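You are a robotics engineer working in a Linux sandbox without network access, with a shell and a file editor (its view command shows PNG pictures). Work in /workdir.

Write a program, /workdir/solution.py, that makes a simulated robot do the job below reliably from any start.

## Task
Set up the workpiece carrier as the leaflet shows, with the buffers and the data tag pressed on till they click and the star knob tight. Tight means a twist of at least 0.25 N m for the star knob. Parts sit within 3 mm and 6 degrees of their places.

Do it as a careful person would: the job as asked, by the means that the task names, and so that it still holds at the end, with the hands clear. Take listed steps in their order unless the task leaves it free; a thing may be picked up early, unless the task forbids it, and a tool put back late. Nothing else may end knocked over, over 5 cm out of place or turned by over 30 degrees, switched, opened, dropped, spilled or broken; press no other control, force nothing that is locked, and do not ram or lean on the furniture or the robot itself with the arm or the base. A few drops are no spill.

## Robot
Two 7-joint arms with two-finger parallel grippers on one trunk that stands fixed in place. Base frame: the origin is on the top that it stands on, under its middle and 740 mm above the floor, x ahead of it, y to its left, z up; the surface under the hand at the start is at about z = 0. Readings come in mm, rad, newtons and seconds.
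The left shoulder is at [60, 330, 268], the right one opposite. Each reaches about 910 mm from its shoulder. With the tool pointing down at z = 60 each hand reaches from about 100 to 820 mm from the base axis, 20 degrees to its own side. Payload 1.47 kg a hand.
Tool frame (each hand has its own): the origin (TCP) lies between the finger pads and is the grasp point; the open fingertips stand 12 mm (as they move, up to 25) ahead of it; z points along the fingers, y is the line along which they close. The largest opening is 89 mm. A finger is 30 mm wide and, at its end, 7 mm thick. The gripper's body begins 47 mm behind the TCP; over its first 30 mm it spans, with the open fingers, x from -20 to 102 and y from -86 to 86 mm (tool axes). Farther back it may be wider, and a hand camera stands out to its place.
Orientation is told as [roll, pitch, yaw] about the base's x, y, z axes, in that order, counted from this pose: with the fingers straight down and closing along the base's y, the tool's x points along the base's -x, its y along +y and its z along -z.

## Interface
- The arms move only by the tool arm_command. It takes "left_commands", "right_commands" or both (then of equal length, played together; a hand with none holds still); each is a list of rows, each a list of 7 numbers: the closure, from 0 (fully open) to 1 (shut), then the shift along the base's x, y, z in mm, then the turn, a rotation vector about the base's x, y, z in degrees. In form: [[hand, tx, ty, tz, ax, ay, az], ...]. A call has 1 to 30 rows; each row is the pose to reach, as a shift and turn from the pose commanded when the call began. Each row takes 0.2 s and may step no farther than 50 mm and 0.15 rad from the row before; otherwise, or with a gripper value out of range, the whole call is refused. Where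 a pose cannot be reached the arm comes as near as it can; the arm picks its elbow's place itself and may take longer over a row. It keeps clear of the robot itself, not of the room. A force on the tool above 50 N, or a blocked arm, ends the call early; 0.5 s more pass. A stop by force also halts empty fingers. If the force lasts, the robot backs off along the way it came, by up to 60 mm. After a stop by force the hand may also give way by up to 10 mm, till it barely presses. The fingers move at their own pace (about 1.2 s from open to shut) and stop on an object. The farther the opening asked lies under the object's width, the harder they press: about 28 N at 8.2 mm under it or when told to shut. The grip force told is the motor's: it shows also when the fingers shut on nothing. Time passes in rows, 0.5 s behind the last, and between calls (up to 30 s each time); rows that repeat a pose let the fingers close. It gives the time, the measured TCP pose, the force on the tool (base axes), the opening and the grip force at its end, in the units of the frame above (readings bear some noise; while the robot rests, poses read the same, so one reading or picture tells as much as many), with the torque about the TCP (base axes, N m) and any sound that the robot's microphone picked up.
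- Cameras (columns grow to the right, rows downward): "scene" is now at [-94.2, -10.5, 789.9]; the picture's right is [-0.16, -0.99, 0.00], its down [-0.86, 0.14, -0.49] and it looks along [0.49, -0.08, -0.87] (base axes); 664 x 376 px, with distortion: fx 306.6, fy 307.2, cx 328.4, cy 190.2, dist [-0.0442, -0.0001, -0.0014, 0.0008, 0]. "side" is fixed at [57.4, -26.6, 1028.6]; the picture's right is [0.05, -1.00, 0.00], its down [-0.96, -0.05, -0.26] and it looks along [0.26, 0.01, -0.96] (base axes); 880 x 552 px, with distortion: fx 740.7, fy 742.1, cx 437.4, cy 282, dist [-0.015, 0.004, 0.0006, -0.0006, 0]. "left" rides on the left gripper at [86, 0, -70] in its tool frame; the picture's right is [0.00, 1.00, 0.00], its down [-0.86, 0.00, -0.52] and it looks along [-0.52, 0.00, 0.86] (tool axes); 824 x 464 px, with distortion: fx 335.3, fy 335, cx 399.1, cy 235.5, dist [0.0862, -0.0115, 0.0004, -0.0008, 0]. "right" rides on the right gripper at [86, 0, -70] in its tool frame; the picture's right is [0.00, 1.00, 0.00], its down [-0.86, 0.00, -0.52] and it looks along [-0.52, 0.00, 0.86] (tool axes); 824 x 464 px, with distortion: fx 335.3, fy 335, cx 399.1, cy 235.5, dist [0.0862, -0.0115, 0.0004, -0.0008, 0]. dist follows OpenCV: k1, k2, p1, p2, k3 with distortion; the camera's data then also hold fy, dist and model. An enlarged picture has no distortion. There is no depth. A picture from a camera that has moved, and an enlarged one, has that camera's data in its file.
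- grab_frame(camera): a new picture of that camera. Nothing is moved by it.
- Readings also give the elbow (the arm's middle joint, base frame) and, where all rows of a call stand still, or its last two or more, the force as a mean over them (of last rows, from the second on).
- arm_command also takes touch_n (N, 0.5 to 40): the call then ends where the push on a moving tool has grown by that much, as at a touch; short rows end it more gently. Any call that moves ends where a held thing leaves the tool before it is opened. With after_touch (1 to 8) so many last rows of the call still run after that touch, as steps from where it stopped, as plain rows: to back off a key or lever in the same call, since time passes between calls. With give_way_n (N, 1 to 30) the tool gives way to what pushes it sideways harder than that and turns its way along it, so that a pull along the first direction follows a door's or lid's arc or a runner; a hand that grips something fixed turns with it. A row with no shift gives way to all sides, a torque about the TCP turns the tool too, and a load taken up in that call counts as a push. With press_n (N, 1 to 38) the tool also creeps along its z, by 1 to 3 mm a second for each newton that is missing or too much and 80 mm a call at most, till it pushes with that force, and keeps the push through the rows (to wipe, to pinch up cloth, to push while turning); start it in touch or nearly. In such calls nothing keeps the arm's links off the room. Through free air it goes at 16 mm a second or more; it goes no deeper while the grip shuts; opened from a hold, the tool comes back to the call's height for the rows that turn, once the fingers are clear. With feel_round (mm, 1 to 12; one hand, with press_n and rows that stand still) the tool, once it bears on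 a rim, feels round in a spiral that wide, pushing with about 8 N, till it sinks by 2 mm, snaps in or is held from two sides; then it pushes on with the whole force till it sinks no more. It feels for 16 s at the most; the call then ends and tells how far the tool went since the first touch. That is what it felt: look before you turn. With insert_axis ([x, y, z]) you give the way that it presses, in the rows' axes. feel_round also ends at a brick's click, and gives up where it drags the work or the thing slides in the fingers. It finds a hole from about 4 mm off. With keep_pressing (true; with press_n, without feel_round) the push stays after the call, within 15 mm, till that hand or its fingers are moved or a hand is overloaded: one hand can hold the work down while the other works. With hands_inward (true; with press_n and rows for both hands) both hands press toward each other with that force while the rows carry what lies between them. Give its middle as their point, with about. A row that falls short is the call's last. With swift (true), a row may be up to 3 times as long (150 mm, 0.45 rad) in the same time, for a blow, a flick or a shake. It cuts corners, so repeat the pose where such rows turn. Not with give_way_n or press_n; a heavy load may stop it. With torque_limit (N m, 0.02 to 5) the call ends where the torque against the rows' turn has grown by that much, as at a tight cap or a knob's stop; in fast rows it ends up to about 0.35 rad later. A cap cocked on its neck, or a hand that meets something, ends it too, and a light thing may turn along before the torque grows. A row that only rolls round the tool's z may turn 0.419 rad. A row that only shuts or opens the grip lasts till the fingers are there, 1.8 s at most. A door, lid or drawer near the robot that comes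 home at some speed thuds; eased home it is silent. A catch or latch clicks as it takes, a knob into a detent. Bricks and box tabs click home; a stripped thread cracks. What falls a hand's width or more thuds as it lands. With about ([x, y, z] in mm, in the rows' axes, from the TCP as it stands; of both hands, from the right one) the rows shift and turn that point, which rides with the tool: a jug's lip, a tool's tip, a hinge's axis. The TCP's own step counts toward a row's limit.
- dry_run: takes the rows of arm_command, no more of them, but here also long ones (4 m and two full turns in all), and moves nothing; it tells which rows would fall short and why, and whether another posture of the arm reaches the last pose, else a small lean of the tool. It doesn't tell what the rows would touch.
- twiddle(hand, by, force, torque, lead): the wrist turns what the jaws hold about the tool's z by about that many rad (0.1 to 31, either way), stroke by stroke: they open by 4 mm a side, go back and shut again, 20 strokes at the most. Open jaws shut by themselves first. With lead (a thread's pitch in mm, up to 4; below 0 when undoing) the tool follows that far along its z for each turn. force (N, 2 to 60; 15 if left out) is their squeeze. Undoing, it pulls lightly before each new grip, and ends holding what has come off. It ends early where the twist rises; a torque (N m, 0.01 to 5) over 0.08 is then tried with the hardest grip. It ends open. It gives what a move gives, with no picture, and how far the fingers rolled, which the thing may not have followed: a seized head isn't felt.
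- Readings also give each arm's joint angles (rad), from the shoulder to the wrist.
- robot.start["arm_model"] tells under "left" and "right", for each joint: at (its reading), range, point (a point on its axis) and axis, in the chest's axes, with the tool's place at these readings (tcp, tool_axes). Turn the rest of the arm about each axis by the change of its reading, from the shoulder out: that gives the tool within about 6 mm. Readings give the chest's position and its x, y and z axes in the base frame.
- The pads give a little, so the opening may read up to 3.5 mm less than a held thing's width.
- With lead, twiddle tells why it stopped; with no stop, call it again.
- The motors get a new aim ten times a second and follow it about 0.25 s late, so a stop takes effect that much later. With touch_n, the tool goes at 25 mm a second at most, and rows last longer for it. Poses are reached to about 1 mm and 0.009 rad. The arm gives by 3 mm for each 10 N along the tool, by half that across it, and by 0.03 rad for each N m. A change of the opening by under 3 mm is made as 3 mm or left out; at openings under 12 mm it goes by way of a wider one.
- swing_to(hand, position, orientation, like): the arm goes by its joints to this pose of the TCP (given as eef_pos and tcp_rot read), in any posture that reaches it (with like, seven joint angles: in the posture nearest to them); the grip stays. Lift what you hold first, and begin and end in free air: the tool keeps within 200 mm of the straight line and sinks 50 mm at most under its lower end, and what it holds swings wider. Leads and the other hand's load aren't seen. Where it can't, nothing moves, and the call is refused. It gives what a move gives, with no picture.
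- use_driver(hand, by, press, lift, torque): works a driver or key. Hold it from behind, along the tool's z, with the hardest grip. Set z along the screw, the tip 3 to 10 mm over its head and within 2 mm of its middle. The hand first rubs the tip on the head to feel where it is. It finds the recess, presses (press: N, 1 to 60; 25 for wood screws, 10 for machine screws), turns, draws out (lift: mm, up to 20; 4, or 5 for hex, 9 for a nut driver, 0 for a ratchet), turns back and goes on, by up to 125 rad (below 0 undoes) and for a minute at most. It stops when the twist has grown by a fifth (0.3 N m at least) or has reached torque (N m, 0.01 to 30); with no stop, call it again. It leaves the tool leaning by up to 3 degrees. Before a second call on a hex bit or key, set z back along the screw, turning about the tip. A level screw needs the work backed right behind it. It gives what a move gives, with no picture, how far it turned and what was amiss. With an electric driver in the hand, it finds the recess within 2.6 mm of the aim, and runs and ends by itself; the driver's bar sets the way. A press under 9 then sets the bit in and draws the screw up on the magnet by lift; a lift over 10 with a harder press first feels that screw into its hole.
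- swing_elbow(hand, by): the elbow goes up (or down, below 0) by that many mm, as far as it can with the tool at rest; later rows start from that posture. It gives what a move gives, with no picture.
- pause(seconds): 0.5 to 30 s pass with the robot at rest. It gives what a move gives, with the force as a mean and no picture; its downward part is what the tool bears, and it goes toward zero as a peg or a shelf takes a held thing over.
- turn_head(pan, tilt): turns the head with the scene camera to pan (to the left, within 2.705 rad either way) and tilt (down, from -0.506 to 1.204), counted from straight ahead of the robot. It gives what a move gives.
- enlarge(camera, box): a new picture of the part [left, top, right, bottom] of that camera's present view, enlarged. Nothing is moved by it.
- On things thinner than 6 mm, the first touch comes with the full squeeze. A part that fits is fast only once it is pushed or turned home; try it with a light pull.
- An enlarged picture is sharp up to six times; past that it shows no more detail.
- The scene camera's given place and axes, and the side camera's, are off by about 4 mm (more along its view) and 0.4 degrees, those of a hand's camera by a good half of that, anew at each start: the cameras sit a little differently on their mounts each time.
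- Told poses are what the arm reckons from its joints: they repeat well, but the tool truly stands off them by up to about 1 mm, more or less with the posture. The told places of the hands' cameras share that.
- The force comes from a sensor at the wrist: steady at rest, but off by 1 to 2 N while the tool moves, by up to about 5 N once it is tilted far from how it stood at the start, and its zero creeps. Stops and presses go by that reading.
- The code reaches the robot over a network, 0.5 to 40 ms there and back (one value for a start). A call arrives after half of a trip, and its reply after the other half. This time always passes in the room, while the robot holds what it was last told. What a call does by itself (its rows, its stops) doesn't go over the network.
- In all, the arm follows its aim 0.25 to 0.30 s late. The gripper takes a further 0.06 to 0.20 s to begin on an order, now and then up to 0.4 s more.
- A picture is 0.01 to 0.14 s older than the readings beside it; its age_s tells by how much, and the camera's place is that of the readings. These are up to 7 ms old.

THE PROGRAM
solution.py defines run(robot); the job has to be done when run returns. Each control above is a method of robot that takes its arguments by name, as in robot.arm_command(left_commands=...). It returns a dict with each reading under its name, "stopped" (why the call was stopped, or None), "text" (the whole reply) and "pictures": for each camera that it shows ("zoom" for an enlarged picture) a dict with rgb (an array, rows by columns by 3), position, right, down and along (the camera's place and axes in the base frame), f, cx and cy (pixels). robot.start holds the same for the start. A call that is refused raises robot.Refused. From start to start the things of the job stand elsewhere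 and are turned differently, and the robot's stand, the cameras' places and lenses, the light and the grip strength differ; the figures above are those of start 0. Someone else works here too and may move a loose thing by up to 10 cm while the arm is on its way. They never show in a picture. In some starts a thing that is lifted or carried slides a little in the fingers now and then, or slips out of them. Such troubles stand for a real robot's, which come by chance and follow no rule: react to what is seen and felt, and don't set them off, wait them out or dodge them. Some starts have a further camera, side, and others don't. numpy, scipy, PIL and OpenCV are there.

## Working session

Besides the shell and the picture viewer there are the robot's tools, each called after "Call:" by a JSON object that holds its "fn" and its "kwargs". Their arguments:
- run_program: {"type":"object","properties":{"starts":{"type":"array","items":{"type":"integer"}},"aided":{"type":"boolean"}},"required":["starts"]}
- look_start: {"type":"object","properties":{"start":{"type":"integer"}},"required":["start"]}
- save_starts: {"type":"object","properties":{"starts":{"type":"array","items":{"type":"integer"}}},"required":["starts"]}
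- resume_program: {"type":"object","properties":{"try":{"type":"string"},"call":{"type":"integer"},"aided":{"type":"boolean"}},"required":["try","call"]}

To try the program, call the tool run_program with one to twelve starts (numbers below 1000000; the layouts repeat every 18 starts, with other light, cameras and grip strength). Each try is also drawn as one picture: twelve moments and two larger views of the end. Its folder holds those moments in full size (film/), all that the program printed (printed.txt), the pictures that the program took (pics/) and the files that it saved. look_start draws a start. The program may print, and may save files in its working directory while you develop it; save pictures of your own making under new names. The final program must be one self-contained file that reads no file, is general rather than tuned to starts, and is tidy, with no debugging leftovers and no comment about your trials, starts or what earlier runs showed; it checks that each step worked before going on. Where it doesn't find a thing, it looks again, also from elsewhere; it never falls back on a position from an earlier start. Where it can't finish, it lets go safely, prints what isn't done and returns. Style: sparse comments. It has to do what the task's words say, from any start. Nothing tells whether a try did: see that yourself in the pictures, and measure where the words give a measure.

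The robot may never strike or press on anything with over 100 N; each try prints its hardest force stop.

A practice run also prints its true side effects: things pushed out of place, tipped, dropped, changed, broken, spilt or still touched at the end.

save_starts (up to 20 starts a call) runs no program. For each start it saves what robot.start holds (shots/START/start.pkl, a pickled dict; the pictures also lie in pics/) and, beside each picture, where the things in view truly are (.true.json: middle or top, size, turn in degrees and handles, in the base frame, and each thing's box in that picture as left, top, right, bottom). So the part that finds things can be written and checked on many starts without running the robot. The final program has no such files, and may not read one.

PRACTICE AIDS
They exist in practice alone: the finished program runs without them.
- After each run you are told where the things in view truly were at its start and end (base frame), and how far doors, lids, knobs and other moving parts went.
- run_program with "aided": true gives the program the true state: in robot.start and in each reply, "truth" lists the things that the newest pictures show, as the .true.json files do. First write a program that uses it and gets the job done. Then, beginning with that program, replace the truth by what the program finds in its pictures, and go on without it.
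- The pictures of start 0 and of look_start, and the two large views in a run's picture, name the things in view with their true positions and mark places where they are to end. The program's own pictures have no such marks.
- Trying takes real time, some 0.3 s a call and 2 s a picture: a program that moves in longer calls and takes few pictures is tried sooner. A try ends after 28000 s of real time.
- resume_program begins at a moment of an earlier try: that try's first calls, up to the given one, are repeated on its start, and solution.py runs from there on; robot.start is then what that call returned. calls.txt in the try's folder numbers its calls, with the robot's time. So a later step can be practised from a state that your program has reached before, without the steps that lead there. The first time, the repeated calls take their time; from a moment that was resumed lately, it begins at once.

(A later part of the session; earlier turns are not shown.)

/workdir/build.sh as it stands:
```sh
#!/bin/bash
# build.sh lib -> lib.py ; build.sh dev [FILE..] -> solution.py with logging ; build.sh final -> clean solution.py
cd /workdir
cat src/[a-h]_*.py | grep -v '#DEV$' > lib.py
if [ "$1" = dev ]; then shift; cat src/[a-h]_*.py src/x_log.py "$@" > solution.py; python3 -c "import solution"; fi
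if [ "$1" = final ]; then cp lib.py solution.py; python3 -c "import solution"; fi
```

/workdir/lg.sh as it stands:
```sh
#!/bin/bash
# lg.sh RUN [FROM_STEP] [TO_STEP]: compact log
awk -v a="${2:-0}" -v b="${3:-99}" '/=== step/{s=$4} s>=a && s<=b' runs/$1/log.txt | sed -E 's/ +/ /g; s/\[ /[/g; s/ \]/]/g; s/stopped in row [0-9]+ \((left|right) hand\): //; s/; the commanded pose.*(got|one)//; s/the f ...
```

```bash
cd /workdir && cp -r src v/src_021 && W=220 ./lg.sh 021_start57 0 | tail -120
```

```text
 328.7 in hand 0.88 [0.88 0.81 0.81 0.81 0.29 0.81 0.22] [1.3 -0.51 -0.69] 0.2
 328.7 carrier 43 0.83 378 [0.62 2.52 0.8] 0.02
 334.0 lower [-0.58 -0.04 -0.02] False
 336.9 carrier 44 0.81 445 [0.17 -0.35 0.7] 0.01
 336.9 seat bush 0.86 [-0.21 -0.03 0.04] 0.0
 336.9 === step 6 bush
 349.8 inspect bush [105.79 -197.49 12.19] [45, 46] [('bush', 69, 132), ('bush', 69, 131), ('bush', 88, 38), ('bush', 70, 18)] [104.76 -197.67 12.21]
 349.8 plan right 11.84 b 40 w 27.6 10 [-0.14 -0.48 -0.87] [395. -539. 31.] [0.32 0.56 -0.77]
 365.6 pregrasp 47 0.82 200 [1.68 0.2 0.35]
 368.5 down [-0.08 0.2 -0.71] False [104.77 -197.68 12.21] 69
 369.8 shut 27.5 27.6 [0. 0. 0.3]
 378.3 elbow right [-92. -583. 310.] [140. -424. 539.] [104. -454. 535.]
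 382.1 set down [-0.09 -0.15 0.94] False [0.2 0.1 -0.3]
 390.4 inspect bush [404.64 -522.94 11.02] [48, 49] [('bush', 1, 127), ('bush', 1, 127), ('bush', 3, 120), ('bush', 22, 23)] [404.42 -523.11 11.5]
 390.4 plan right 2.87 b 0 w 27.6 10 final [-0. -0. -1.] [253. -18. 47.] [0. 0. -1.]
 393.6 elbow right [73. -169. 518.] [-21. -270. 548.] [8. -234. 545.]
 395.3 pregrasp 50 0.83 236 [0.17 0.91 0.72]
 398.1 down [0.56 0.41 0.14] False [404.56 -522.99 11.35] 0
 399.5 shut 27.9 27.6 [0. -0.1 0.5]
 406.6 elbow right [-49. -222. 523.] [77. -302. 564.] [40. -279. 561.]
 406.6 in hand 0.86 [0.86 0.79 0.26 0.79 0.79 0.79 0.32] [1.23 -0.43 -1.26] 0.1
 406.6 carrier 51 0.86 344 [-0.04 0.24 0.48] 0.06
 411.8 lower [0.26 0.61 0.52] True
 414.1 carrier 52 0.85 380 [-0.06 0.05 0.3] 0.01
 414.1 seat bush 0.83 [0.05 0.03 0.73] 0.1
 414.1 === step 7 thin pin
 415.6 elbow right [-11. -265. 550.] [68. -317. 566.] [-5. -269. 552.]
 418.4 elbow right [-85. -234. 510.] [26. -366. 562.] [-54. -280. 539.]
 421.3 inspect thin pin [264.14 -123.79 28.1] [53, 54] [('thin pin', 0, 68), ('thin pin', 0, 67), ('thin pin', 180, 23), ('washer', 62, -15)] [264.77 -123.55 28.01]
 421.3 plan right 2.01 b 0 w 11.8 10 final [0. 0. -1.] [262. 54. 69.] [0. 0. -1.]
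 425.5 elbow right [-91. -201. 490.] [-51. -372. 541.] [-76. -289. 530.]
 428.8 pregrasp 55 0.67 185 [0.21 0.64 0.18]
 431.6 down [-0.23 -0.11 -0.37] False [264.87 -123.51 28.07] 0
 433.0 shut 11.7 11.8 [0.1 -0.4 0.]
 436.1 elbow right [-106. -231. 494.] [22. -368. 561.] [-70. -273. 530.]
 440.1 elbow right [-60. -176. 493.] [94. -266. 557.] [59. -247. 554.]
 440.1 in hand 0.68 [0.68 0.63 0.48 0.38 0.35 0.22 0.33] [0.08 -0.25 0.74] 0.3
 440.1 carrier 56 0.82 241 [0.07 -0.3 0.61] -0.03
 445.1 lower [0.04 0.53 -1.] False
 447.3 carrier 57 0.81 286 [0.04 0.37 0.63] -0.04
 447.3 seat thin pin 0.71 [-0.09 -0.03 -1.68] 0.1
 447.3 === step 8 thick pin
 456.5 inspect thick pin [152.45 -286.07 11.27] [58, 59] [('thick pin', 91, 76), ('thick pin', 91, 76), ('thick pin', 93, 37), ('thick pin', 93, 36)] [152.11 -285.36 11.66]
 465.5 elbow right [-77. -565. 389.] [-169. -368. 455.] [-153. -427. 452.]
 469.4 elbow right [-102. -489. 461.] [-64. -257. 529.] [-88. -307. 525.]
 469.4 shove left board B [152.35 -234.82 32.72] [-0.34 0.03 -0.94] [25.91 -2.13 -0.]
 484.4 shoved [25.15 -1.88 0.08] None [-1.8 1. 2.6]
 496.0 elbow left [-155. 403. 461.] [-138. 262. 480.] [-154. 332. 475.]
 553.3 elbow right [-126. -461. 460.] [-28. -277. 547.] [-53. -310. 543.]
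 562.3 inspect thick pin [151.39 -286.39 6.85] [64, 65] [('thick pin', 91, 107), ('thick pin', 91, 106), ('thick pin', 90, 34), ('thick pin', 90, 31)] [152.09 -285.71 10.15]
 562.3 plan right 9.35 b -30 w 15.7 10 final [-0.16 -0.86 -0.48] [262. -37. 67.] [-0.2 0.46 -0.87]
 565.6 elbow right [-135. -190. 444.] [81. -270. 559.] [25. -252. 553.]
 577.3 pregrasp 66 0.84 224 [0. -0.18 -0.41]
 580.1 down [0.07 -0.38 -0.04] False [152.1 -285.66 10.13] 90
 581.5 shut 16.1 15.7 [-0.1 -0.2 0.2]
 583.5 TROUBLE there is no way to carry the thick pin
 592.1 set down [-0.7 0. 0.] True [0.3 -0.1 0.2]
 598.0 TROUBLE arm_command was refused: row 1 steps farther than a row can; nothing moved
 613.9 elbow right [-108. -458. 478.] [-65. -257. 529.] [-109. -386. 507.]
 618.6 unflip right [-0.52 -0.68 -0.01 2.31 -0.01 1.51 0.01]
 651.3 things leaflet 437,18,132 t0 s0; nest 362,-269,37 t0 s94; carrier 257,16,10 t0 s81; board B 297,-263,11 t0 s94; board A 301,261,5 t0 s62; knob 250,357,24 t3 s103; thick pin 151,-285,9 t90 s112; washer 234,294,13 t
 675.4 elbow right [-96. -393. 513.] [-28. -277. 547.] [-53. -313. 543.]
 684.4 inspect thick pin [151.04 -285.95 9.5] [71, 72] [('thick pin', 90, 107), ('thick pin', 90, 106), ('thick pin', 89, 31), ('thick pin', 91, 28)] [151.56 -285.69 9.66]
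 684.4 plan right 12.37 b -30 w 15.7 5 final [-0.12 -0.87 -0.49] [261. -38. 67.] [-0.19 0.46 -0.87]
 687.9 elbow right [-132. -192. 450.] [81. -270. 559.] [31. -255. 555.]
 700.0 pregrasp 73 0.83 219 [-0.06 -0.04 0.1]
 702.9 down [-0.76 0.61 0.16] False [151.53 -285.79 9.61] 90
 704.1 shut 16.1 15.7 [0.3 -0.2 -0.1]
 706.1 TROUBLE there is no way to carry the thick pin
 714.6 set down [0. 0.3 0.3] False [0.3 -0.3 1.]
 731.5 elbow right [-107. -468. 472.] [-65. -257. 529.] [-109. -386. 506.]
 735.8 unflip right [-0.52 -0.69 -0.01 2.31 -0. 1.51 -0.]
 768.1 things leaflet 437,18,132 t0 s0; nest 362,-269,37 t0 s94; carrier 257,17,10 t0 s82; board B 297,-263,11 t0 s94; board A 301,261,5 t0 s61; knob 250,363,20 t23 s79; thick pin 150,-286,7 t89 s41; washer 234,294,14 t0
 796.4 elbow right [-100. -397. 511.] [-28. -277. 547.] [-56. -317. 542.]
 805.4 inspect thick pin [150.61 -286.13 7.79] [78, 79] [('thick pin', 90, 110), ('thick pin', 90, 109), ('thick pin', 90, 34), ('thick pin', 92, 29)] [150.72 -285.49 9.12]
 811.5 elbow right [-127. -194. 456.] [81. -270. 559.] [38. -257. 556.]
 811.5 shove right thick pin [145.14 -230.72 29.43] [-0.2 -0.54 -0.82] [8.68 -49.24 0.]
 811.5 shove right thick pin [145.14 -230.72 29.43] [-0.2 -0.54 -0.82] [8.68 -49.24 0.]
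 836.9 elbow right [-110. -410. 499.] [-65. -257. 529.] [-95. -325. 522.]
 836.9 shove left thick pin [145.14 -230.72 29.43] [-0.2 -0.54 -0.82] [8.68 -49.24 0.]
 849.8 shoved [8.76 -49.08 0.27] None [-0.4 -0.2 -0.7]
 858.6 elbow left [-102. 354. 517.] [-64. 258. 529.] [-93. 320. 523.]
 865.2 elbow right [-116. -482. 454.] [11. -292. 559.] [-22. -333. 554.]
 874.0 inspect thick pin [159.52 -334.54 9.14] [80, 81] [('thick pin', 90, 107), ('thick pin', 91, 107), ('thick pin', 88, 35), ('thick pin', 88, 35)] [143.32 -323.92 10.03]
 874.0 TROUBLE the thick pin cannot be grasped
 887.5 elbow right [-172. -195. 398.] [69. -308. 565.] [23. -290. 561.]
 892.6 elbow right [-112. -436. 487.] [-65. -257. 529.] [-91. -310. 524.]
 896.9 elbow left [-134. 340. 494.] [-74. 441. 509.] [-107. 397. 505.]
 910.9 elbow left [-104. 361. 515.] [-64. 258. 529.] [-90. 313. 525.]
 914.4 elbow right [-136. -331. 492.] [-73. -440. 511.] [-110. -389. 505.]
 927.5 elbow right [-103. -350. 516.] [-65. -258. 529.] [-88. -304. 525.]
 927.5 things leaflet 437,18,132 t0 s0; nest 362,-269,39 t0 s90; carrier 258,16,10 t0 s82; board B 298,-263,11 t0 s94; board A 301,261,5 t0 s63; knob 251,358,25 t3 s114; thick pin 142,-322,3 t89 s40; washer 233,295,15 t1
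 958.8 elbow right [-126. -445. 471.] [-7. -276. 553.] [-39. -313. 548.]
 960.5 inspect thick pin [142.88 -322.83 3.06] [86, 87] [('thick pin', 91, 106), ('thick pin', 91, 105), ('thick pin', 92, 104), ('thick pin', 89, 37)] [144.02 -324.46 10.95]
 960.5 TROUBLE the thick pin cannot be grasped
 999.2 elbow right [-116. -164. 442.] [-144. -369. 482.] [-150. -309. 478.]
1013.4 things leaflet 437,18,132 t0 s0; nest 362,-269,38 t0 s95; carrier 257,17,10 t0 s82; board B 297,-263,11 t0 s94; board A 300,260,5 t0 s63; knob 250,357,26 t4 s108; thick pin 143,-325,7 t90 s59; washer 233,293,18 t4
1037.8 elbow right [-116. -428. 488.] [-7. -276. 553.] [-38. -315. 549.]
1039.7 inspect thick pin [143.04 -325.89 7.07] [92, 93] [('thick pin', 91, 103), ('thick pin', 91, 103), ('thick pin', 90, 34), ('thick pin', 90, 19)] [144.07 -324.61 10.38]
1039.7 TROUBLE the thick pin cannot be grasped
1090.5 things leaflet 437,18,132 t0 s0; nest 362,-269,37 t0 s94; carrier 257,17,10 t0 s84; board B 297,-263,11 t0 s93; board A 301,261,5 t0 s62; knob 251,359,23 t2 s72; thick pin 143,-323,10 t88 s24; washer 233,295,14 t1
1118.9 inspect thick pin [143.04 -323.99 10.62] [98, 99] [('thick pin', 91, 106), ('thick pin', 91, 106), ('thick pin', 90, 36), ('thick pin', 90, 24)] [144.11 -324.59 10.82]
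1118.9 TROUBLE the thick pin cannot be grasped
1137.8 elbow right [-10. -185. 519.] [-65. -257. 529.] [-33. -211. 525.]
1142.2 elbow left [-137. 338. 491.] [-74. 441. 509.] [-102. 408. 506.]
1156.2 elbow left [-106. 369. 512.] [-65. 258. 529.] [-94. 325. 523.]
1160.9 elbow right [-147. -193. 433.] [-74. -441. 510.] [-111. -389. 505.]
1174.1 elbow right [-102. -348. 518.] [-65. -257. 529.] [-91. -315. 524.]
1174.1 things leaflet 437,18,132 t0 s0; nest 362,-269,39 t0 s91; carrier 258,16,10 t0 s82; board B 297,-263,11 t0 s94; board A 301,261,5 t0 s63; knob 251,358,26 t3 s114; thick pin 142,-322,2 t89 s35; washer 233,295,15 t3
1201.4 elbow right [-130. -458. 458.] [-7. -276. 553.] [-47. -323. 546.]
1203.1 inspect thick pin [142.66 -322.75 2.6] [104, 105] [('thick pin', 91, 102), ('thick pin', 90, 101), ('thick pin', 90, 100), ('thick pin', 90, 32)] [144.19 -324.4 10.59]
1203.1 TROUBLE the thick pin cannot be grasped
1240.4 elbow right [-122. -176. 447.] [-144. -369. 482.] [-150. -304. 478.]
1255.6 things leaflet 437,18,132 t0 s0; nest 362,-269,37 t0 s95; carrier 257,17,10 t0 s82; board B 297,-263,11 t0 s93; board A 301,260,5 t0 s63; knob 250,358,26 t5 s98; thick pin 142,-325,7 t89 s59; washer 234,294,13 t0 
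1280.1 elbow right [-112. -424. 492.] [-7. -276. 553.] [-42. -319. 548.]
1282.0 inspect thick pin [142.86 -325.54 7.42] [110, 111] [('thick pin', 91, 103), ('thick pin', 91, 102), ('thick pin', 90, 34), ('thick pin', 89, 22)] [144.19 -324.45 10.57]
1282.0 TROUBLE the thick pin cannot be grasped
1331.3 things leaflet 437,18,132 t0 s0; nest 362,-268,37 t0 s94; carrier 258,16,10 t0 s81; board B 297,-262,11 t0 s94; board A 301,261,5 t0 s62; knob 251,359,22 t1 s70; thick pin 144,-324,10 t90 s22; washer 234,295,16 t1
1362.4 inspect thick pin [144.21 -324.45 10.53] [116, 117] [('thick pin', 91, 102), ('thick pin', 91, 101), ('thick pin', 90, 36), ('thick pin', 89, 20)] [144.16 -324.4 10.55]
1362.4 TROUBLE the thick pin cannot be grasped
```

```bash
cd /workdir && wc -l src/*.py && cat lg.sh && cat resume.py
```

```text
   131 src/a_geometry.py
   114 src/b_things.py
   305 src/c_motion.py
   350 src/d_vision.py
   306 src/e_finding.py
    60 src/exp1.py
    58 src/exp2.py
    34 src/exp3.py
    32 src/exp4.py
    40 src/exphead.py
   266 src/f_planning.py
   210 src/g_cell.py
   348 src/h_job.py
    29 src/kin0.py
    77 src/x_collect.py
    43 src/x_log.py
  2403 total
#!/bin/bash
# lg.sh RUN [FROM_STEP] [TO_STEP]: compact log
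awk -v a="${2:-0}" -v b="${3:-99}" '/=== step/{s=$4} s>=a && s<=b' runs/$1/log.txt | sed -E 's/ +/ /g; s/\[ /[/g; s/ \]/]/g; s/stopped in row [0-9]+ \((left|right) hand\): //; s/; the commanded pose.*(got|one)//; s/the force on the tool changed by as much as was asked/TOUCH/' | cut -c1-${W:-220}
"""resume.py RUN STEP [LAST]: builds a solution.py that goes on from that step's state; prints the call to resume from."""
import sys,pickle,base64,re,subprocess,zlib
run,step=sys.argv[1],int(sys.argv[2]); last=int(sys.argv[3]) if len(sys.argv)>3 else 11
raw=open('runs/%s/state%02d.pkl'%(run,step),'rb').read(); s=pickle.loads(raw)
open('v/x_resume.py','w').write('''

PATIENCE = 2
def run(robot):
    import base64, zlib
    s = _pickle.loads(zlib.decompress(base64.b64decode(%r)))
    for k, v in s['start'].items():
        robot.start.setdefault(k, v)
    cell = Cell(robot); log_start(cell)
    cell.reply = robot.pause(seconds=0.5)
    cell.clutter, cell.bare = s['clutter'], s['bare']
    for k, T, sc, seat in s['things']:
        t = Thing(k, T, sc); t.seat = seat; cell.things.append(t)
    for h, d in zip(cell.hands, s['hands']):
        h.mount, h.mat, h.opening = d['mount'], d['mat'], d['opening']
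    for number, (kind, at) in list(enumerate(STEPS))[%d:%d]:
        log('=== step', number, kind); log_step(cell, number)
        if not do_step(cell, kind, pose(at)):
            print('not done:', kind)
            break
'''%(base64.b64encode(zlib.compress(raw)).decode(),step,last+1))
subprocess.run(['./build.sh','dev','v/x_resume.py'])
t=s['reply']['time']; calls=[l.split() for l in open('runs/%s/calls.txt'%run)]
print(t,[c for c in calls if abs(float(c[1])-t)<0.3])
```

```bash
cd /workdir && cat src/a_geometry.py src/b_things.py src/c_motion.py
```

```text
"""Sets up the workpiece carrier: buffers, tag, bushes, pins, nest plate, washer, star knob.

Lengths are in mm. A pose is a 4 x 4 matrix. A thing's frame has its origin in the middle of
its foot and its z along the way that is up once it is fitted.
"""
import contextlib
import functools
import heapq
import itertools
import math
import re
import warnings
from typing import NamedTuple

import cv2
import numpy as np
from scipy import ndimage
from scipy.spatial.transform import Rotation


# ---------------------------------------------------------------- geometry

IDENTITY = np.eye(3)
UP = IDENTITY[2]
DOWN = np.diag([-1.0, 1.0, -1.0])


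def unit(v):
    v = np.asarray(v, float)
    return v / (norm(v)[..., None] + 1e-12)


def norm(v):
    return np.sqrt(np.einsum('...i,...i', v, v))


def wrap(angle):
    return (angle + np.pi) % (2 * np.pi) - np.pi


def angle_between(a, b):
    return np.degrees(np.arccos(np.clip(unit(a) @ unit(b), -1, 1)))


def rot(v):
    x, y, z = map(float, v)
    angle = math.sqrt(x * x + y * y + z * z) + 1e-12
    K = np.array([[0, -z, y], [z, 0, -x], [-y, x, 0]]) / angle
    return IDENTITY + math.sin(angle) * K + (1 - math.cos(angle)) * K @ K


def rotvec(R):
    return Rotation.from_matrix(R).as_rotvec()


def turn_z(degrees):
    return rot([0, 0, np.radians(degrees)])


def turn_y(degrees):
    return rot([0, np.radians(degrees), 0])


def turn_onto(a, b):
    """The shortest rotation that takes direction a to direction b."""
    axis = np.cross(unit(a), unit(b))
    if norm(axis) < 1e-9:
        axis = np.cross(a, [0.6, 0.64, 0.48])
    return rot(unit(axis) * np.radians(angle_between(a, b)))


def pose(p=(0, 0, 0), R=IDENTITY):
    T = np.eye(4)
    T[:3, :3], T[:3, 3] = R, p
    return T


def inverse(T):
    return pose(-T[:3, :3].T @ T[:3, 3], T[:3, :3].T)


def apply(T, points):
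    return np.asarray(points, float) @ T[:3, :3].T + T[:3, 3]


def shifted(T, by):
    return pose(T[:3, 3] + by, T[:3, :3])


def backed(T, by):
    return shifted(T, -by * T[:3, 2])


def heading(T):
    return np.degrees(np.arctan2(T[1, 0], T[0, 0]))


def tool(yaw, lean=0.0):
    """Fingers down, the wrist leaning toward the bearing yaw, the camera on the upper side."""
    return turn_z(yaw) @ turn_y(lean) @ DOWN


def circle(count):
    t = (np.arange(count) + 0.5) * 2 * np.pi / count
    return np.c_[np.cos(t), np.sin(t), np.zeros(count)]


def box(centre, size):
    return pose(centre), np.array(size, float) / 2, False


def cylinder(x, y, radius, low, high):
    return pose([x, y, (low + high) / 2]), np.array([radius, radius, (high - low) / 2]), True


def distance(points, solid):
    """Signed distance from points to a box or a cylinder."""
    T, half, is_round = solid
    q = np.abs((points - T[:3, 3]) @ T[:3, :3])
    a, b, c = q[..., 0] - half[0], q[..., 1] - half[1], q[..., 2] - half[2]
    if is_round:
        a, b = np.hypot(q[..., 0], q[..., 1]) - half[0], -1e3
    outside = np.maximum(a, 0) ** 2 + np.maximum(b, 0) ** 2 + np.maximum(c, 0) ** 2
    return np.sqrt(outside) + np.minimum(np.maximum(np.maximum(a, b), c), 0)


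def box_surface(low, high, spacing):
    axes = [np.linspace(a, b, int(np.ceil((b - a) / spacing)) + 1) for a, b in zip(low, high)]
    grid = np.stack(np.meshgrid(*axes), -1).reshape(-1, 3)
    return grid[(np.isclose(grid, low) | np.isclose(grid, high)).any(1)]


# ---------------------------------------------------------------- the kit

# Outlines of the round things as (radius, height), from the foot up.
PROFILES = {
    'buffer': [(18.5, 0), (19, 0.5), (19, 19.5), (18.5, 20)],
    'tag': [(14.4, 0), (14.9, 0.5), (14.9, 12.3), (14.2, 13)],
    'bush': [(7.6, 0), (8.85, 1.7), (8.85, 14), (13.3, 14), (13.8, 14.5), (13.8, 22.5), (13.3, 23)],
    'thin pin': [(4.7, 0), (5.85, 1.6), (5.85, 18), (10.9, 18), (10.9, 30), (5.9, 30), (5.9, 47), (3.1, 53.5)],
    'thick pin': [(4.7, 0), (5.85, 1.6), (5.85, 18), (10.9, 18), (10.9, 30), (7.85, 30), (7.85, 47), (5, 53.5)],
    'washer': [(15.3, 0), (15.7, 0.4), (15.7, 7.6), (15.3, 8)],
    'knob': [(9.2, 0), (9.2, 16), (20, 16), (20, 25), (17.3, 27), (5, 28)],
    'corner stud': [(5, 0), (5, 12), (3.45, 15)],
    'tag peg': [(3, 0), (3, 6), (1.4, 9)],
    'screw': [(3.85, 0), (3.85, 55), (2.8, 57)],
    'peg': [(3.65, 0), (3.65, 5), (3, 6)],
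}
PROFILES['plain knob'] = PROFILES['knob']
# Radii of the circles that show on the under side and on the top.
FACE_CIRCLES = {
    'buffer': ([6, 9.5], [5.2, 9.5]), 'tag': ([4.7], [3.2, 10, 11.4]), 'bush': ([6.1], [6.1]),
    'washer': ([4.3], [4.3]), 'knob': ([5.2], []),
}
STAR_LOBE = 0.085
RESTING_TILTS = {'buffer': (0, 90, 180), 'tag': (0, 90, 180), 'bush': (0, 69, 90, 180), 'thin pin': (0, 90),
                 'thick pin': (0, 90), 'washer': (0, 180), 'knob': (0, 58, 90, 180)}
SHANK = {'bush': 14, 'thin pin': 18, 'thick pin': 18}
KIT = {'buffer': 4, 'tag': 1, 'bush': 2, 'thin pin': 1, 'thick pin': 1, 'nest': 1, 'washer': 1, 'knob': 1}
PLATE_TOP = 20.0
STUDS = [(84, 64), (-84, 64), (-84, -64), (84, -64)]
TAG_PEG = (0, -57)
BUSH_HOLES = [(-36, 0), (36, 0)]

# Flat things: size, circles on the top as (x, y, radius), and what stands on the top.
PLATES = {
    'carrier': ((200, 160, PLATE_TOP), [(*at, 9.15) for at in BUSH_HOLES] + [(*TAG_PEG, 15.4), (*TAG_PEG, 18.5)],
                [('corner stud', at) for at in STUDS] + [('tag peg', TAG_PEG), ('screw', (0, 0))]),
    'board A': ((190, 220, 12), [],
                [('peg', (x, y)) for x in (-45, 45) for y in (0, 65)] + [('peg', (x, -60)) for x in (-60, 0, 60)]),
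    'board B': ((200, 220, 24), [(-60, -5, 9.5), (60, -5, 9.5), (-30, -62, 6.5), (30, -62, 6.5)], []),
    'nest': ((180, 48, 16), [(-71, 0, 10), (-36, 0, 6.0), (0, 0, 4.3), (36, 0, 7.9), (71, 0, 10)], []),
}
LABELS = {'carrier': box((0, 56, PLATE_TOP), (100, 6, 0)), 'board A': box((0, -101, 12), (84, 6, 0)),
          'board B': box((0, -101, 24), (84, 6, 0))}
LEAFLET = pose((0, 48, 132.5), rot([np.radians(-20), 0, 0])), np.array([210, 1, 141.0]), False


def profile_solids(kind, x=0, y=0, z=0):
    profile = PROFILES[kind]
    return [cylinder(x, y, max(r0, r1) * (1 + STAR_LOBE * (kind == 'knob' and r1 > 12)), z + z0, z + z1)
            for (r0, z0), (r1, z1) in zip(profile, profile[1:]) if z1 > z0]


@functools.lru_cache(None)
def own_solids(kind):
    if kind == 'leaflet':
        return [LEAFLET, (pose((0, 192, 0), turn_z(180)) @ LEAFLET[0], *LEAFLET[1:])]
    if kind in PROFILES:
        return profile_solids(kind)
    size, _, posts = PLATES[kind]
    solids = [box((0, 0, size[2] / 2), size)]
    solids += [cylinder(*at, PROFILES[post][0][0], 0, size[2] + height(post)) for post, at in posts]
    if kind == 'board B':
        solids += [box((x, 65, 15), (8, 64, 30)) for x in (-50, 50)]
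    return solids


def height(kind):
    if kind == 'leaflet':
        return 265
    return PROFILES[kind][-1][1] if kind in PROFILES else PLATES[kind][0][2]


ROBOT_SOLIDS = [cylinder(0, 0, 62, 0, 130), cylinder(-20, 0, 40, 0, 800)] + [
    cylinder(60, y, *shape) for y in (-330, 330) for shape in ((64, 0, 12), (50, 0, 190), (75, 190, 330))]
# The robot lets no hand come closer to the arms' columns than this.
KEEP_OFF = [cylinder(60, y, 77, 0, 330) for y in (-330, 330)]


class Thing:
    def __init__(self, kind, T, score=0.0):
        self.kind, self.T, self.score = kind, T, score
        self.seat = None
        self.squeeze = 1.0

    @property
    def axis(self):
        return self.T[:3, 2]

    @property
    def centre(self):
        return apply(self.T, [0, 0, height(self.kind) / 2])

    @property
    def tilt(self):
        return angle_between(self.axis, UP)

    def solids(self):
        return [(self.T @ T, half, is_round) for T, half, is_round in own_solids(self.kind)]


def solids_of(things):
    return [solid for thing in things for solid in thing.solids()]


def ground_level(points, things):
    """The height of the plate or table under the points."""
    level = np.zeros(points.shape[:-1])
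    for thing in things:
        if thing.kind in PLATES:
            length, width, top = PLATES[thing.kind][0]
            over = (np.abs(apply(inverse(thing.T), points)[..., :2]) < [length / 2, width / 2]).all(-1)
            level = np.maximum(level, over * (thing.T[2, 3] + top))
    return level

# ---------------------------------------------------------------- arms

OPEN = 88.9
CAMERA = pose([86, 0, -70], turn_y(-31.1) @ turn_z(90))


class Trouble(Exception):
    """A step did not work; the job may still go on after a fresh look."""


def fingertip(gap):
    """How far the fingertips stand ahead of the TCP."""
    return np.sqrt(55 ** 2 - (35.5 - (OPEN - gap) / 2) ** 2) - 29.7


@functools.lru_cache(None)
def gripper_pieces(gap):
    """Points on the pieces of the gripper in the tool frame, and the extra room that each piece needs."""
    tip, inner = fingertip(gap), gap / 2
    pieces = []
    for out, back, front, width, spacing, margin in ((7.5, 20, 0, 15.5, 4, 0), (11, 38, 20, 16, 6, 0.5),
                                                     (22, 52, 38, 16, 8, 1.5), (42, 100, 52, 16, 12, 3)):
        piece = box_surface((-width, inner, tip - back), (width, inner + out, tip - front), spacing)
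        pieces.append((np.vstack([piece, piece * [1, -1, 1]]), margin))
    return pieces + [(box_surface((-38, -52, -150), (38, 52, -75), 15), 5),
                     (box_surface((66, -16, -115), (103, 16, -48), 10), 4),
                     (box_surface((-48, -48, -290), (48, 48, -150), 24), 10)]


@functools.lru_cache(None)
def part_cloud(kind):
    if kind == 'nest':
        return box_surface((-90, -24, 0), (90, 24, 16), 8)
    return np.vstack([circle(24) * r + UP * z for r, z in PROFILES[kind]])


class Room:
    """The free space above the table and between some solids."""

    def __init__(self, solids):
        self.solids = solids
        centres = np.reshape([T[:3, 3] for T, _, _ in solids], (-1, 3))
        extents = np.reshape([np.abs(T[:3, :3]) @ half for T, half, _ in solids], (-1, 3))
        self.low, self.high = centres - extents, centres + extents

    def around(self, points, most=25):
        """The least distance from a cloud of points, or from each of several, to anything."""
        least = np.minimum(points[..., 2].min(-1), most)
        flat = points.reshape(-1, 3)
        apart = np.maximum(self.low - flat.max(0), flat.min(0) - self.high).max(1)
        for k in np.nonzero(apart < least.max())[0]:
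            least = np.minimum(least, distance(points, self.solids[k]).min(-1))
        return least

    def clearance(self, T, gap, most=25):
        """The least distance from the gripper to anything."""
        for points, margin in gripper_pieces(round(gap)):
            most = self.around(apply(T, points), most + margin) - margin
            if most < 0:
                break
        return most


def swing_and_spin(R):
    swing = turn_onto(-UP, R[:, 2])
    return rotvec(swing), np.radians(heading(swing.T @ R @ DOWN))


class Chain:
    """Kinematics of one arm."""

    def __init__(self, model, chest):
        self.zero, self.range = np.array(model['at']), np.array(model['range'])
        self.points, self.axes = np.array(model['point']) + chest, unit(model['axis'])
        self.solved = {}
        self.tool = pose(np.array(model['tcp']) + chest,
                         Rotation.from_matrix(np.array(model['tool_axes']).T).as_matrix())

    def forward(self, q):
        R, t, points, axes = np.eye(3), np.zeros(3), [], []
        for point, axis, angle in zip(self.points, self.axes, q - self.zero):
            points.append(R @ point + t)
            axes.append(R @ axis)
            R = R @ rot(axis * angle)
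            t = points[-1] - R @ point
        return pose(t, R) @ self.tool, np.array(points), np.array(axes)

    def bearing(self, T):
        wrist = T[:3, 3] - 200 * T[:3, 2] - self.points[0]
        return np.arctan2(wrist[1], wrist[0])

    def solve(self, T):
        """Joint angles that reach T, or a pose close to it, with the elbow up; None if there are none."""
        key = np.round(T[:3] / [0.04, 0.04, 0.04, 20]).astype(int).tobytes()
        if key not in self.solved:
            self.solved[key] = self.search(T)
        return self.solved[key]

    def search(self, T):
        sense, bearing = self.axes[0, 2], self.bearing(T)
        roll = wrap(swing_and_spin(T[:3, :3])[1] - np.pi - bearing)
        q = np.array([sense * bearing, -0.1, 0, 2.4, 0, 0.9, -sense * roll])
        weight = np.array([1, 1, 0.3, 1, 1, 1, 1])
        for _ in range(20):
            now, points, axes = self.forward(q)
            error = np.r_[(T[:3, 3] - now[:3, 3]) / 300, rotvec(T[:3, :3] @ now[:3, :3].T)]
            if np.abs(error).max() < 5e-3:
                q[6] = wrap(q[6])
                inside = (q > self.range[:, 0] + 0.03) & (q < self.range[:, 1] + [-0.03, -0.03, -0.03, 0.06, -0.03, -0.03, 0])
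                return q if inside[:6].all() else None
            J = np.vstack([np.cross(axes, now[:3, 3] - points).T / 300, axes.T]) * weight
            step = weight * (J.T @ np.linalg.solve(J @ J.T + 1e-3 * np.eye(6), error))
            q += step * min(1, 0.4 / np.abs(step).max())
        return None


class Hand:
    def __init__(self, cell, name):
        self.cell, self.name = cell, name
        self.side = 1 if name == 'left' else -1
        start = cell.robot.start
        self.chain = Chain(start['arm_model'][name], np.array(start['chest position']))
        self.opening = OPEN
        self.held = None
        self.grip = None
        self.origin = None
        self.raised_at = None
        self.mount = np.eye(4)
        self.mat = None

    def reading(self, what):
        return np.array(self.cell.reply[f'{self.name}_{what}'], float)

    @property
    def T(self):
        R = Rotation.from_euler('xyz', self.reading('tcp_rot')).as_matrix()
        return pose(self.reading('eef_pos'), R @ DOWN)

    @property
    def gap(self):
        return float(self.reading('finger_gap'))

    def holds(self):
        return self.gap > self.opening + 3

    def rows(self, poses):
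        now, rows, last = self.T, [], np.zeros(3)
        for T in poses:
            v = rotvec(T[:3, :3] @ now[:3, :3].T)
            last = min((v, v - 2 * np.pi * unit(v)), key=lambda option: norm(option - last))
            rows.append([1 - self.opening / OPEN, *map(float, T[:3, 3] - now[:3, 3]), *map(float, np.degrees(last))])
        return rows

    def command(self, rows, **options):
        reply = self.cell.call('arm_command', **{self.name + '_commands': rows}, **options)
        return reply['stopped']

    def line(self, start, end, spin=None, step=40.0):
        """Poses along a straight line; spin is the turn about the tool's axis, the short way if None."""
        (swing0, spin0), (swing1, spin1) = swing_and_spin(start[:3, :3]), swing_and_spin(end[:3, :3])
        spin = wrap(spin1 - spin0) if spin is None else spin
        shift = end[:3, 3] - start[:3, 3]
        count = int(max(norm(shift) / step, (norm(swing1 - swing0) + abs(spin)) / 0.135)) + 1
        return [pose(start[:3, 3] + t * shift,
                     rot(swing0 + t * (swing1 - swing0)) @ rot(UP * (spin0 + t * spin)) @ DOWN)
                for t in np.arange(1, count + 1) / count]

    def legs(self, corners):
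        return [T for a, b in zip(corners, corners[1:]) for T in self.line(a, b)]

    def follow(self, poses):
        """Tells whether the tool has arrived."""
        for first in range(0, len(poses), 21):
            stopped = self.command(self.rows(poses[first:first + 21]))
            if stopped:
                raise Trouble(f'{self.name} hand {stopped}')
        return norm(self.T[:3, 3] - poses[-1][:3, 3]) < 4 and norm(rotvec(self.T[:3, :3].T @ poses[-1][:3, :3])) < 0.04

    def move(self, T):
        if not self.follow(self.line(self.T, T)):
            raise Trouble(f'the {self.name} hand fell short')

    def shift(self, by, step=25.0, **options):
        """Moves by that much, whatever the tool bears; tells why the move was stopped."""
        count = int(norm(by) / step) + 1
        return self.command([[1 - self.opening / OPEN, *map(float, by * (k + 1) / count), 0, 0, 0] for k in range(count)], **options)

    def set_opening(self, opening):
        self.opening = float(np.clip(opening, 0, OPEN))
        self.shift(np.zeros(3))

    def in_reach(self, poses):
        picked = poses[::-1][::int(np.ceil(len(poses) / 30))][::-1]
        try:
            return 'fall short' not in self.cell.ask('dry_run', **{self.name + '_commands': self.rows(picked)})['text']
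        except Trouble:
            return False

    def strain(self, T):
        """How awkward the arm's posture at T is; infinite where T is out of reach."""
        q = self.chain.solve(T)
        if q is None:
            return np.inf
        if Room(self.cell.backdrop()).around(self.chain.forward(q)[1][3:6], 70) < 60:
            return np.inf
        crowded = max(230 - norm(backed(T, 150)[:2, 3] - [60, -330 * self.side]), 0) / 25
        return crowded + np.maximum([abs(q[6]) - 2.6, q[3] - 2.8, 0.9 - q[3], 0.45 - q[5]], 0) @ [6, 7, 3, 10]

    def effort(self, T):
        strain = self.strain(T)
        if np.isinf(strain):
            return strain
        roll = abs(self.chain.solve(T)[6] - self.reading('joint angles')[6])
        return strain + 0.2 * roll + norm(T[:3, 3] - self.T[:3, 3]) / 500

    def spin_to(self, T):
        """The turn about the tool's axis that leads to T without passing the last joint's stop."""
        q = self.chain.solve(T)
        spins = []
        for where, joint in ((self.T, self.reading('joint angles')[6]), (T, 0 if q is None else q[6])):
            guess = np.pi + self.chain.bearing(where) + self.side * joint
            spins.append(guess + wrap(swing_and_spin(where[:3, :3])[1] - guess))
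        return spins[1] - spins[0]

    def clearance(self, T, room):
        least = room.clearance(T, max(self.gap, self.opening), 14)
        return room.around(apply(T @ self.grip, part_cloud(self.held.kind)), least) if self.held else least

    def is_free(self, start, end, spin, room, needed):
        return all(self.clearance(T, room) >= needed(T) for T in self.line(start, end, spin, step=15))

    def ways(self, goal):
        """Paths to the goal that keep clear of things: out to some level, across and in. The most direct first."""
        start, room = self.T, self.cell.room()
        ends = [(T[:3, 3], self.clearance(T, room) - 2) for T in (start, goal)]
        spins = [self.spin_to(goal)]
        if abs(spins[0]) > np.pi + 0.5:
            spins.append(wrap(spins[0]))

        def needed(T):
            return min(12, *[clear + norm(T[:3, 3] - at) / 4 for at, clear in ends])

        def exits(T, level):
            inward = ([320, 120 * self.side, 0] - T[:3, 3]) * [1, 1, 0]
            overs = (shifted(T, aside + UP * max(level - T[2, 3], 0)) for aside in (0, inward / 2, inward, *circle(8) * 80))
            return list(itertools.islice((over for over in overs if self.is_free(T, over, None, room, needed)), 3))

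        if norm(goal[:2, 3] - start[:2, 3]) < 70 and self.is_free(start, goal, spins[0], room, lambda T: min(12, ends[0][1], ends[1][1])):
            yield self.line(start, goal, spins[0])

        def crossings(level):
            return (leg for leg in itertools.product(exits(start, level), exits(goal, level), spins)
                    if self.is_free(*leg, room, needed))

        levels = functools.lru_cache(None)(crossings)
        for level in (105, 140, 200, 320) * 6:
            for out, over, spin in itertools.islice(levels(level), 3):
                legs = (start, out, None), (out, over, spin), (over, goal, None)
                yield [T for leg in legs if leg[2] is not None or not np.allclose(*leg[:2]) for T in self.line(*leg)]

    def raise_elbow(self):
        q = self.chain.solve(self.T)
        if q is not None and self.raised_at != self.T.round(1).tolist():
            elbow, best = (self.chain.forward(angles)[1][3] for angles in (self.reading('joint angles'), q))
            if norm(best - elbow) > 90 and best[2] > elbow[2] + 10:
                with contextlib.suppress(Trouble):
                    self.cell.call('swing_elbow', hand=self.name, by=float(best[2] - elbow[2]))
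                log('elbow', self.name, elbow.round(), best.round(), self.chain.forward(self.reading('joint angles'))[1][3].round()) #DEV
                self.raised_at = self.T.round(1).tolist()

    def route(self, goal, then=()):
        """A free path to the goal from which the poses in then can be reached too, or None."""
        self.raise_elbow()
        onward = self.legs([goal, *then])
        paths = itertools.islice(self.ways(goal), 50 if self.held else 7)
        return next((path for path in paths if self.in_reach(path + onward)), None)

    def go(self, goal, then=()):
        for _ in range(2):
            path = self.route(goal, then)
            if not path or self.follow(path):
                return bool(path)
        return False

    def swing(self, T):
        """Goes by the joints to a pose high above the table, into the elbow-up posture."""
        if self.T[2, 3] < 320:
            self.move(shifted(self.T, UP * (340 - self.T[2, 3])))
        with warnings.catch_warnings():
            warnings.simplefilter('ignore')
            angles = Rotation.from_matrix(T[:3, :3] @ DOWN).as_euler('xyz')
        self.cell.call('swing_to', hand=self.name, position=T[:3, 3].tolist(), orientation=angles.tolist(),
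                       like=self.chain.solve(T).tolist())

    def park(self):
        goal = pose([300, 470 * self.side, 340], tool(180 + 30 * self.side))
        if norm(self.T[:3, 3] - goal[:3, 3]) > 10:
            if not self.go(goal):
                self.swing(goal)
            self.raise_elbow()
            if abs(self.reading('joint angles')[2]) > 1.8:
                with contextlib.suppress(Trouble):
                    self.swing(goal)
                log('unflip', self.name, self.reading('joint angles')) #DEV
```

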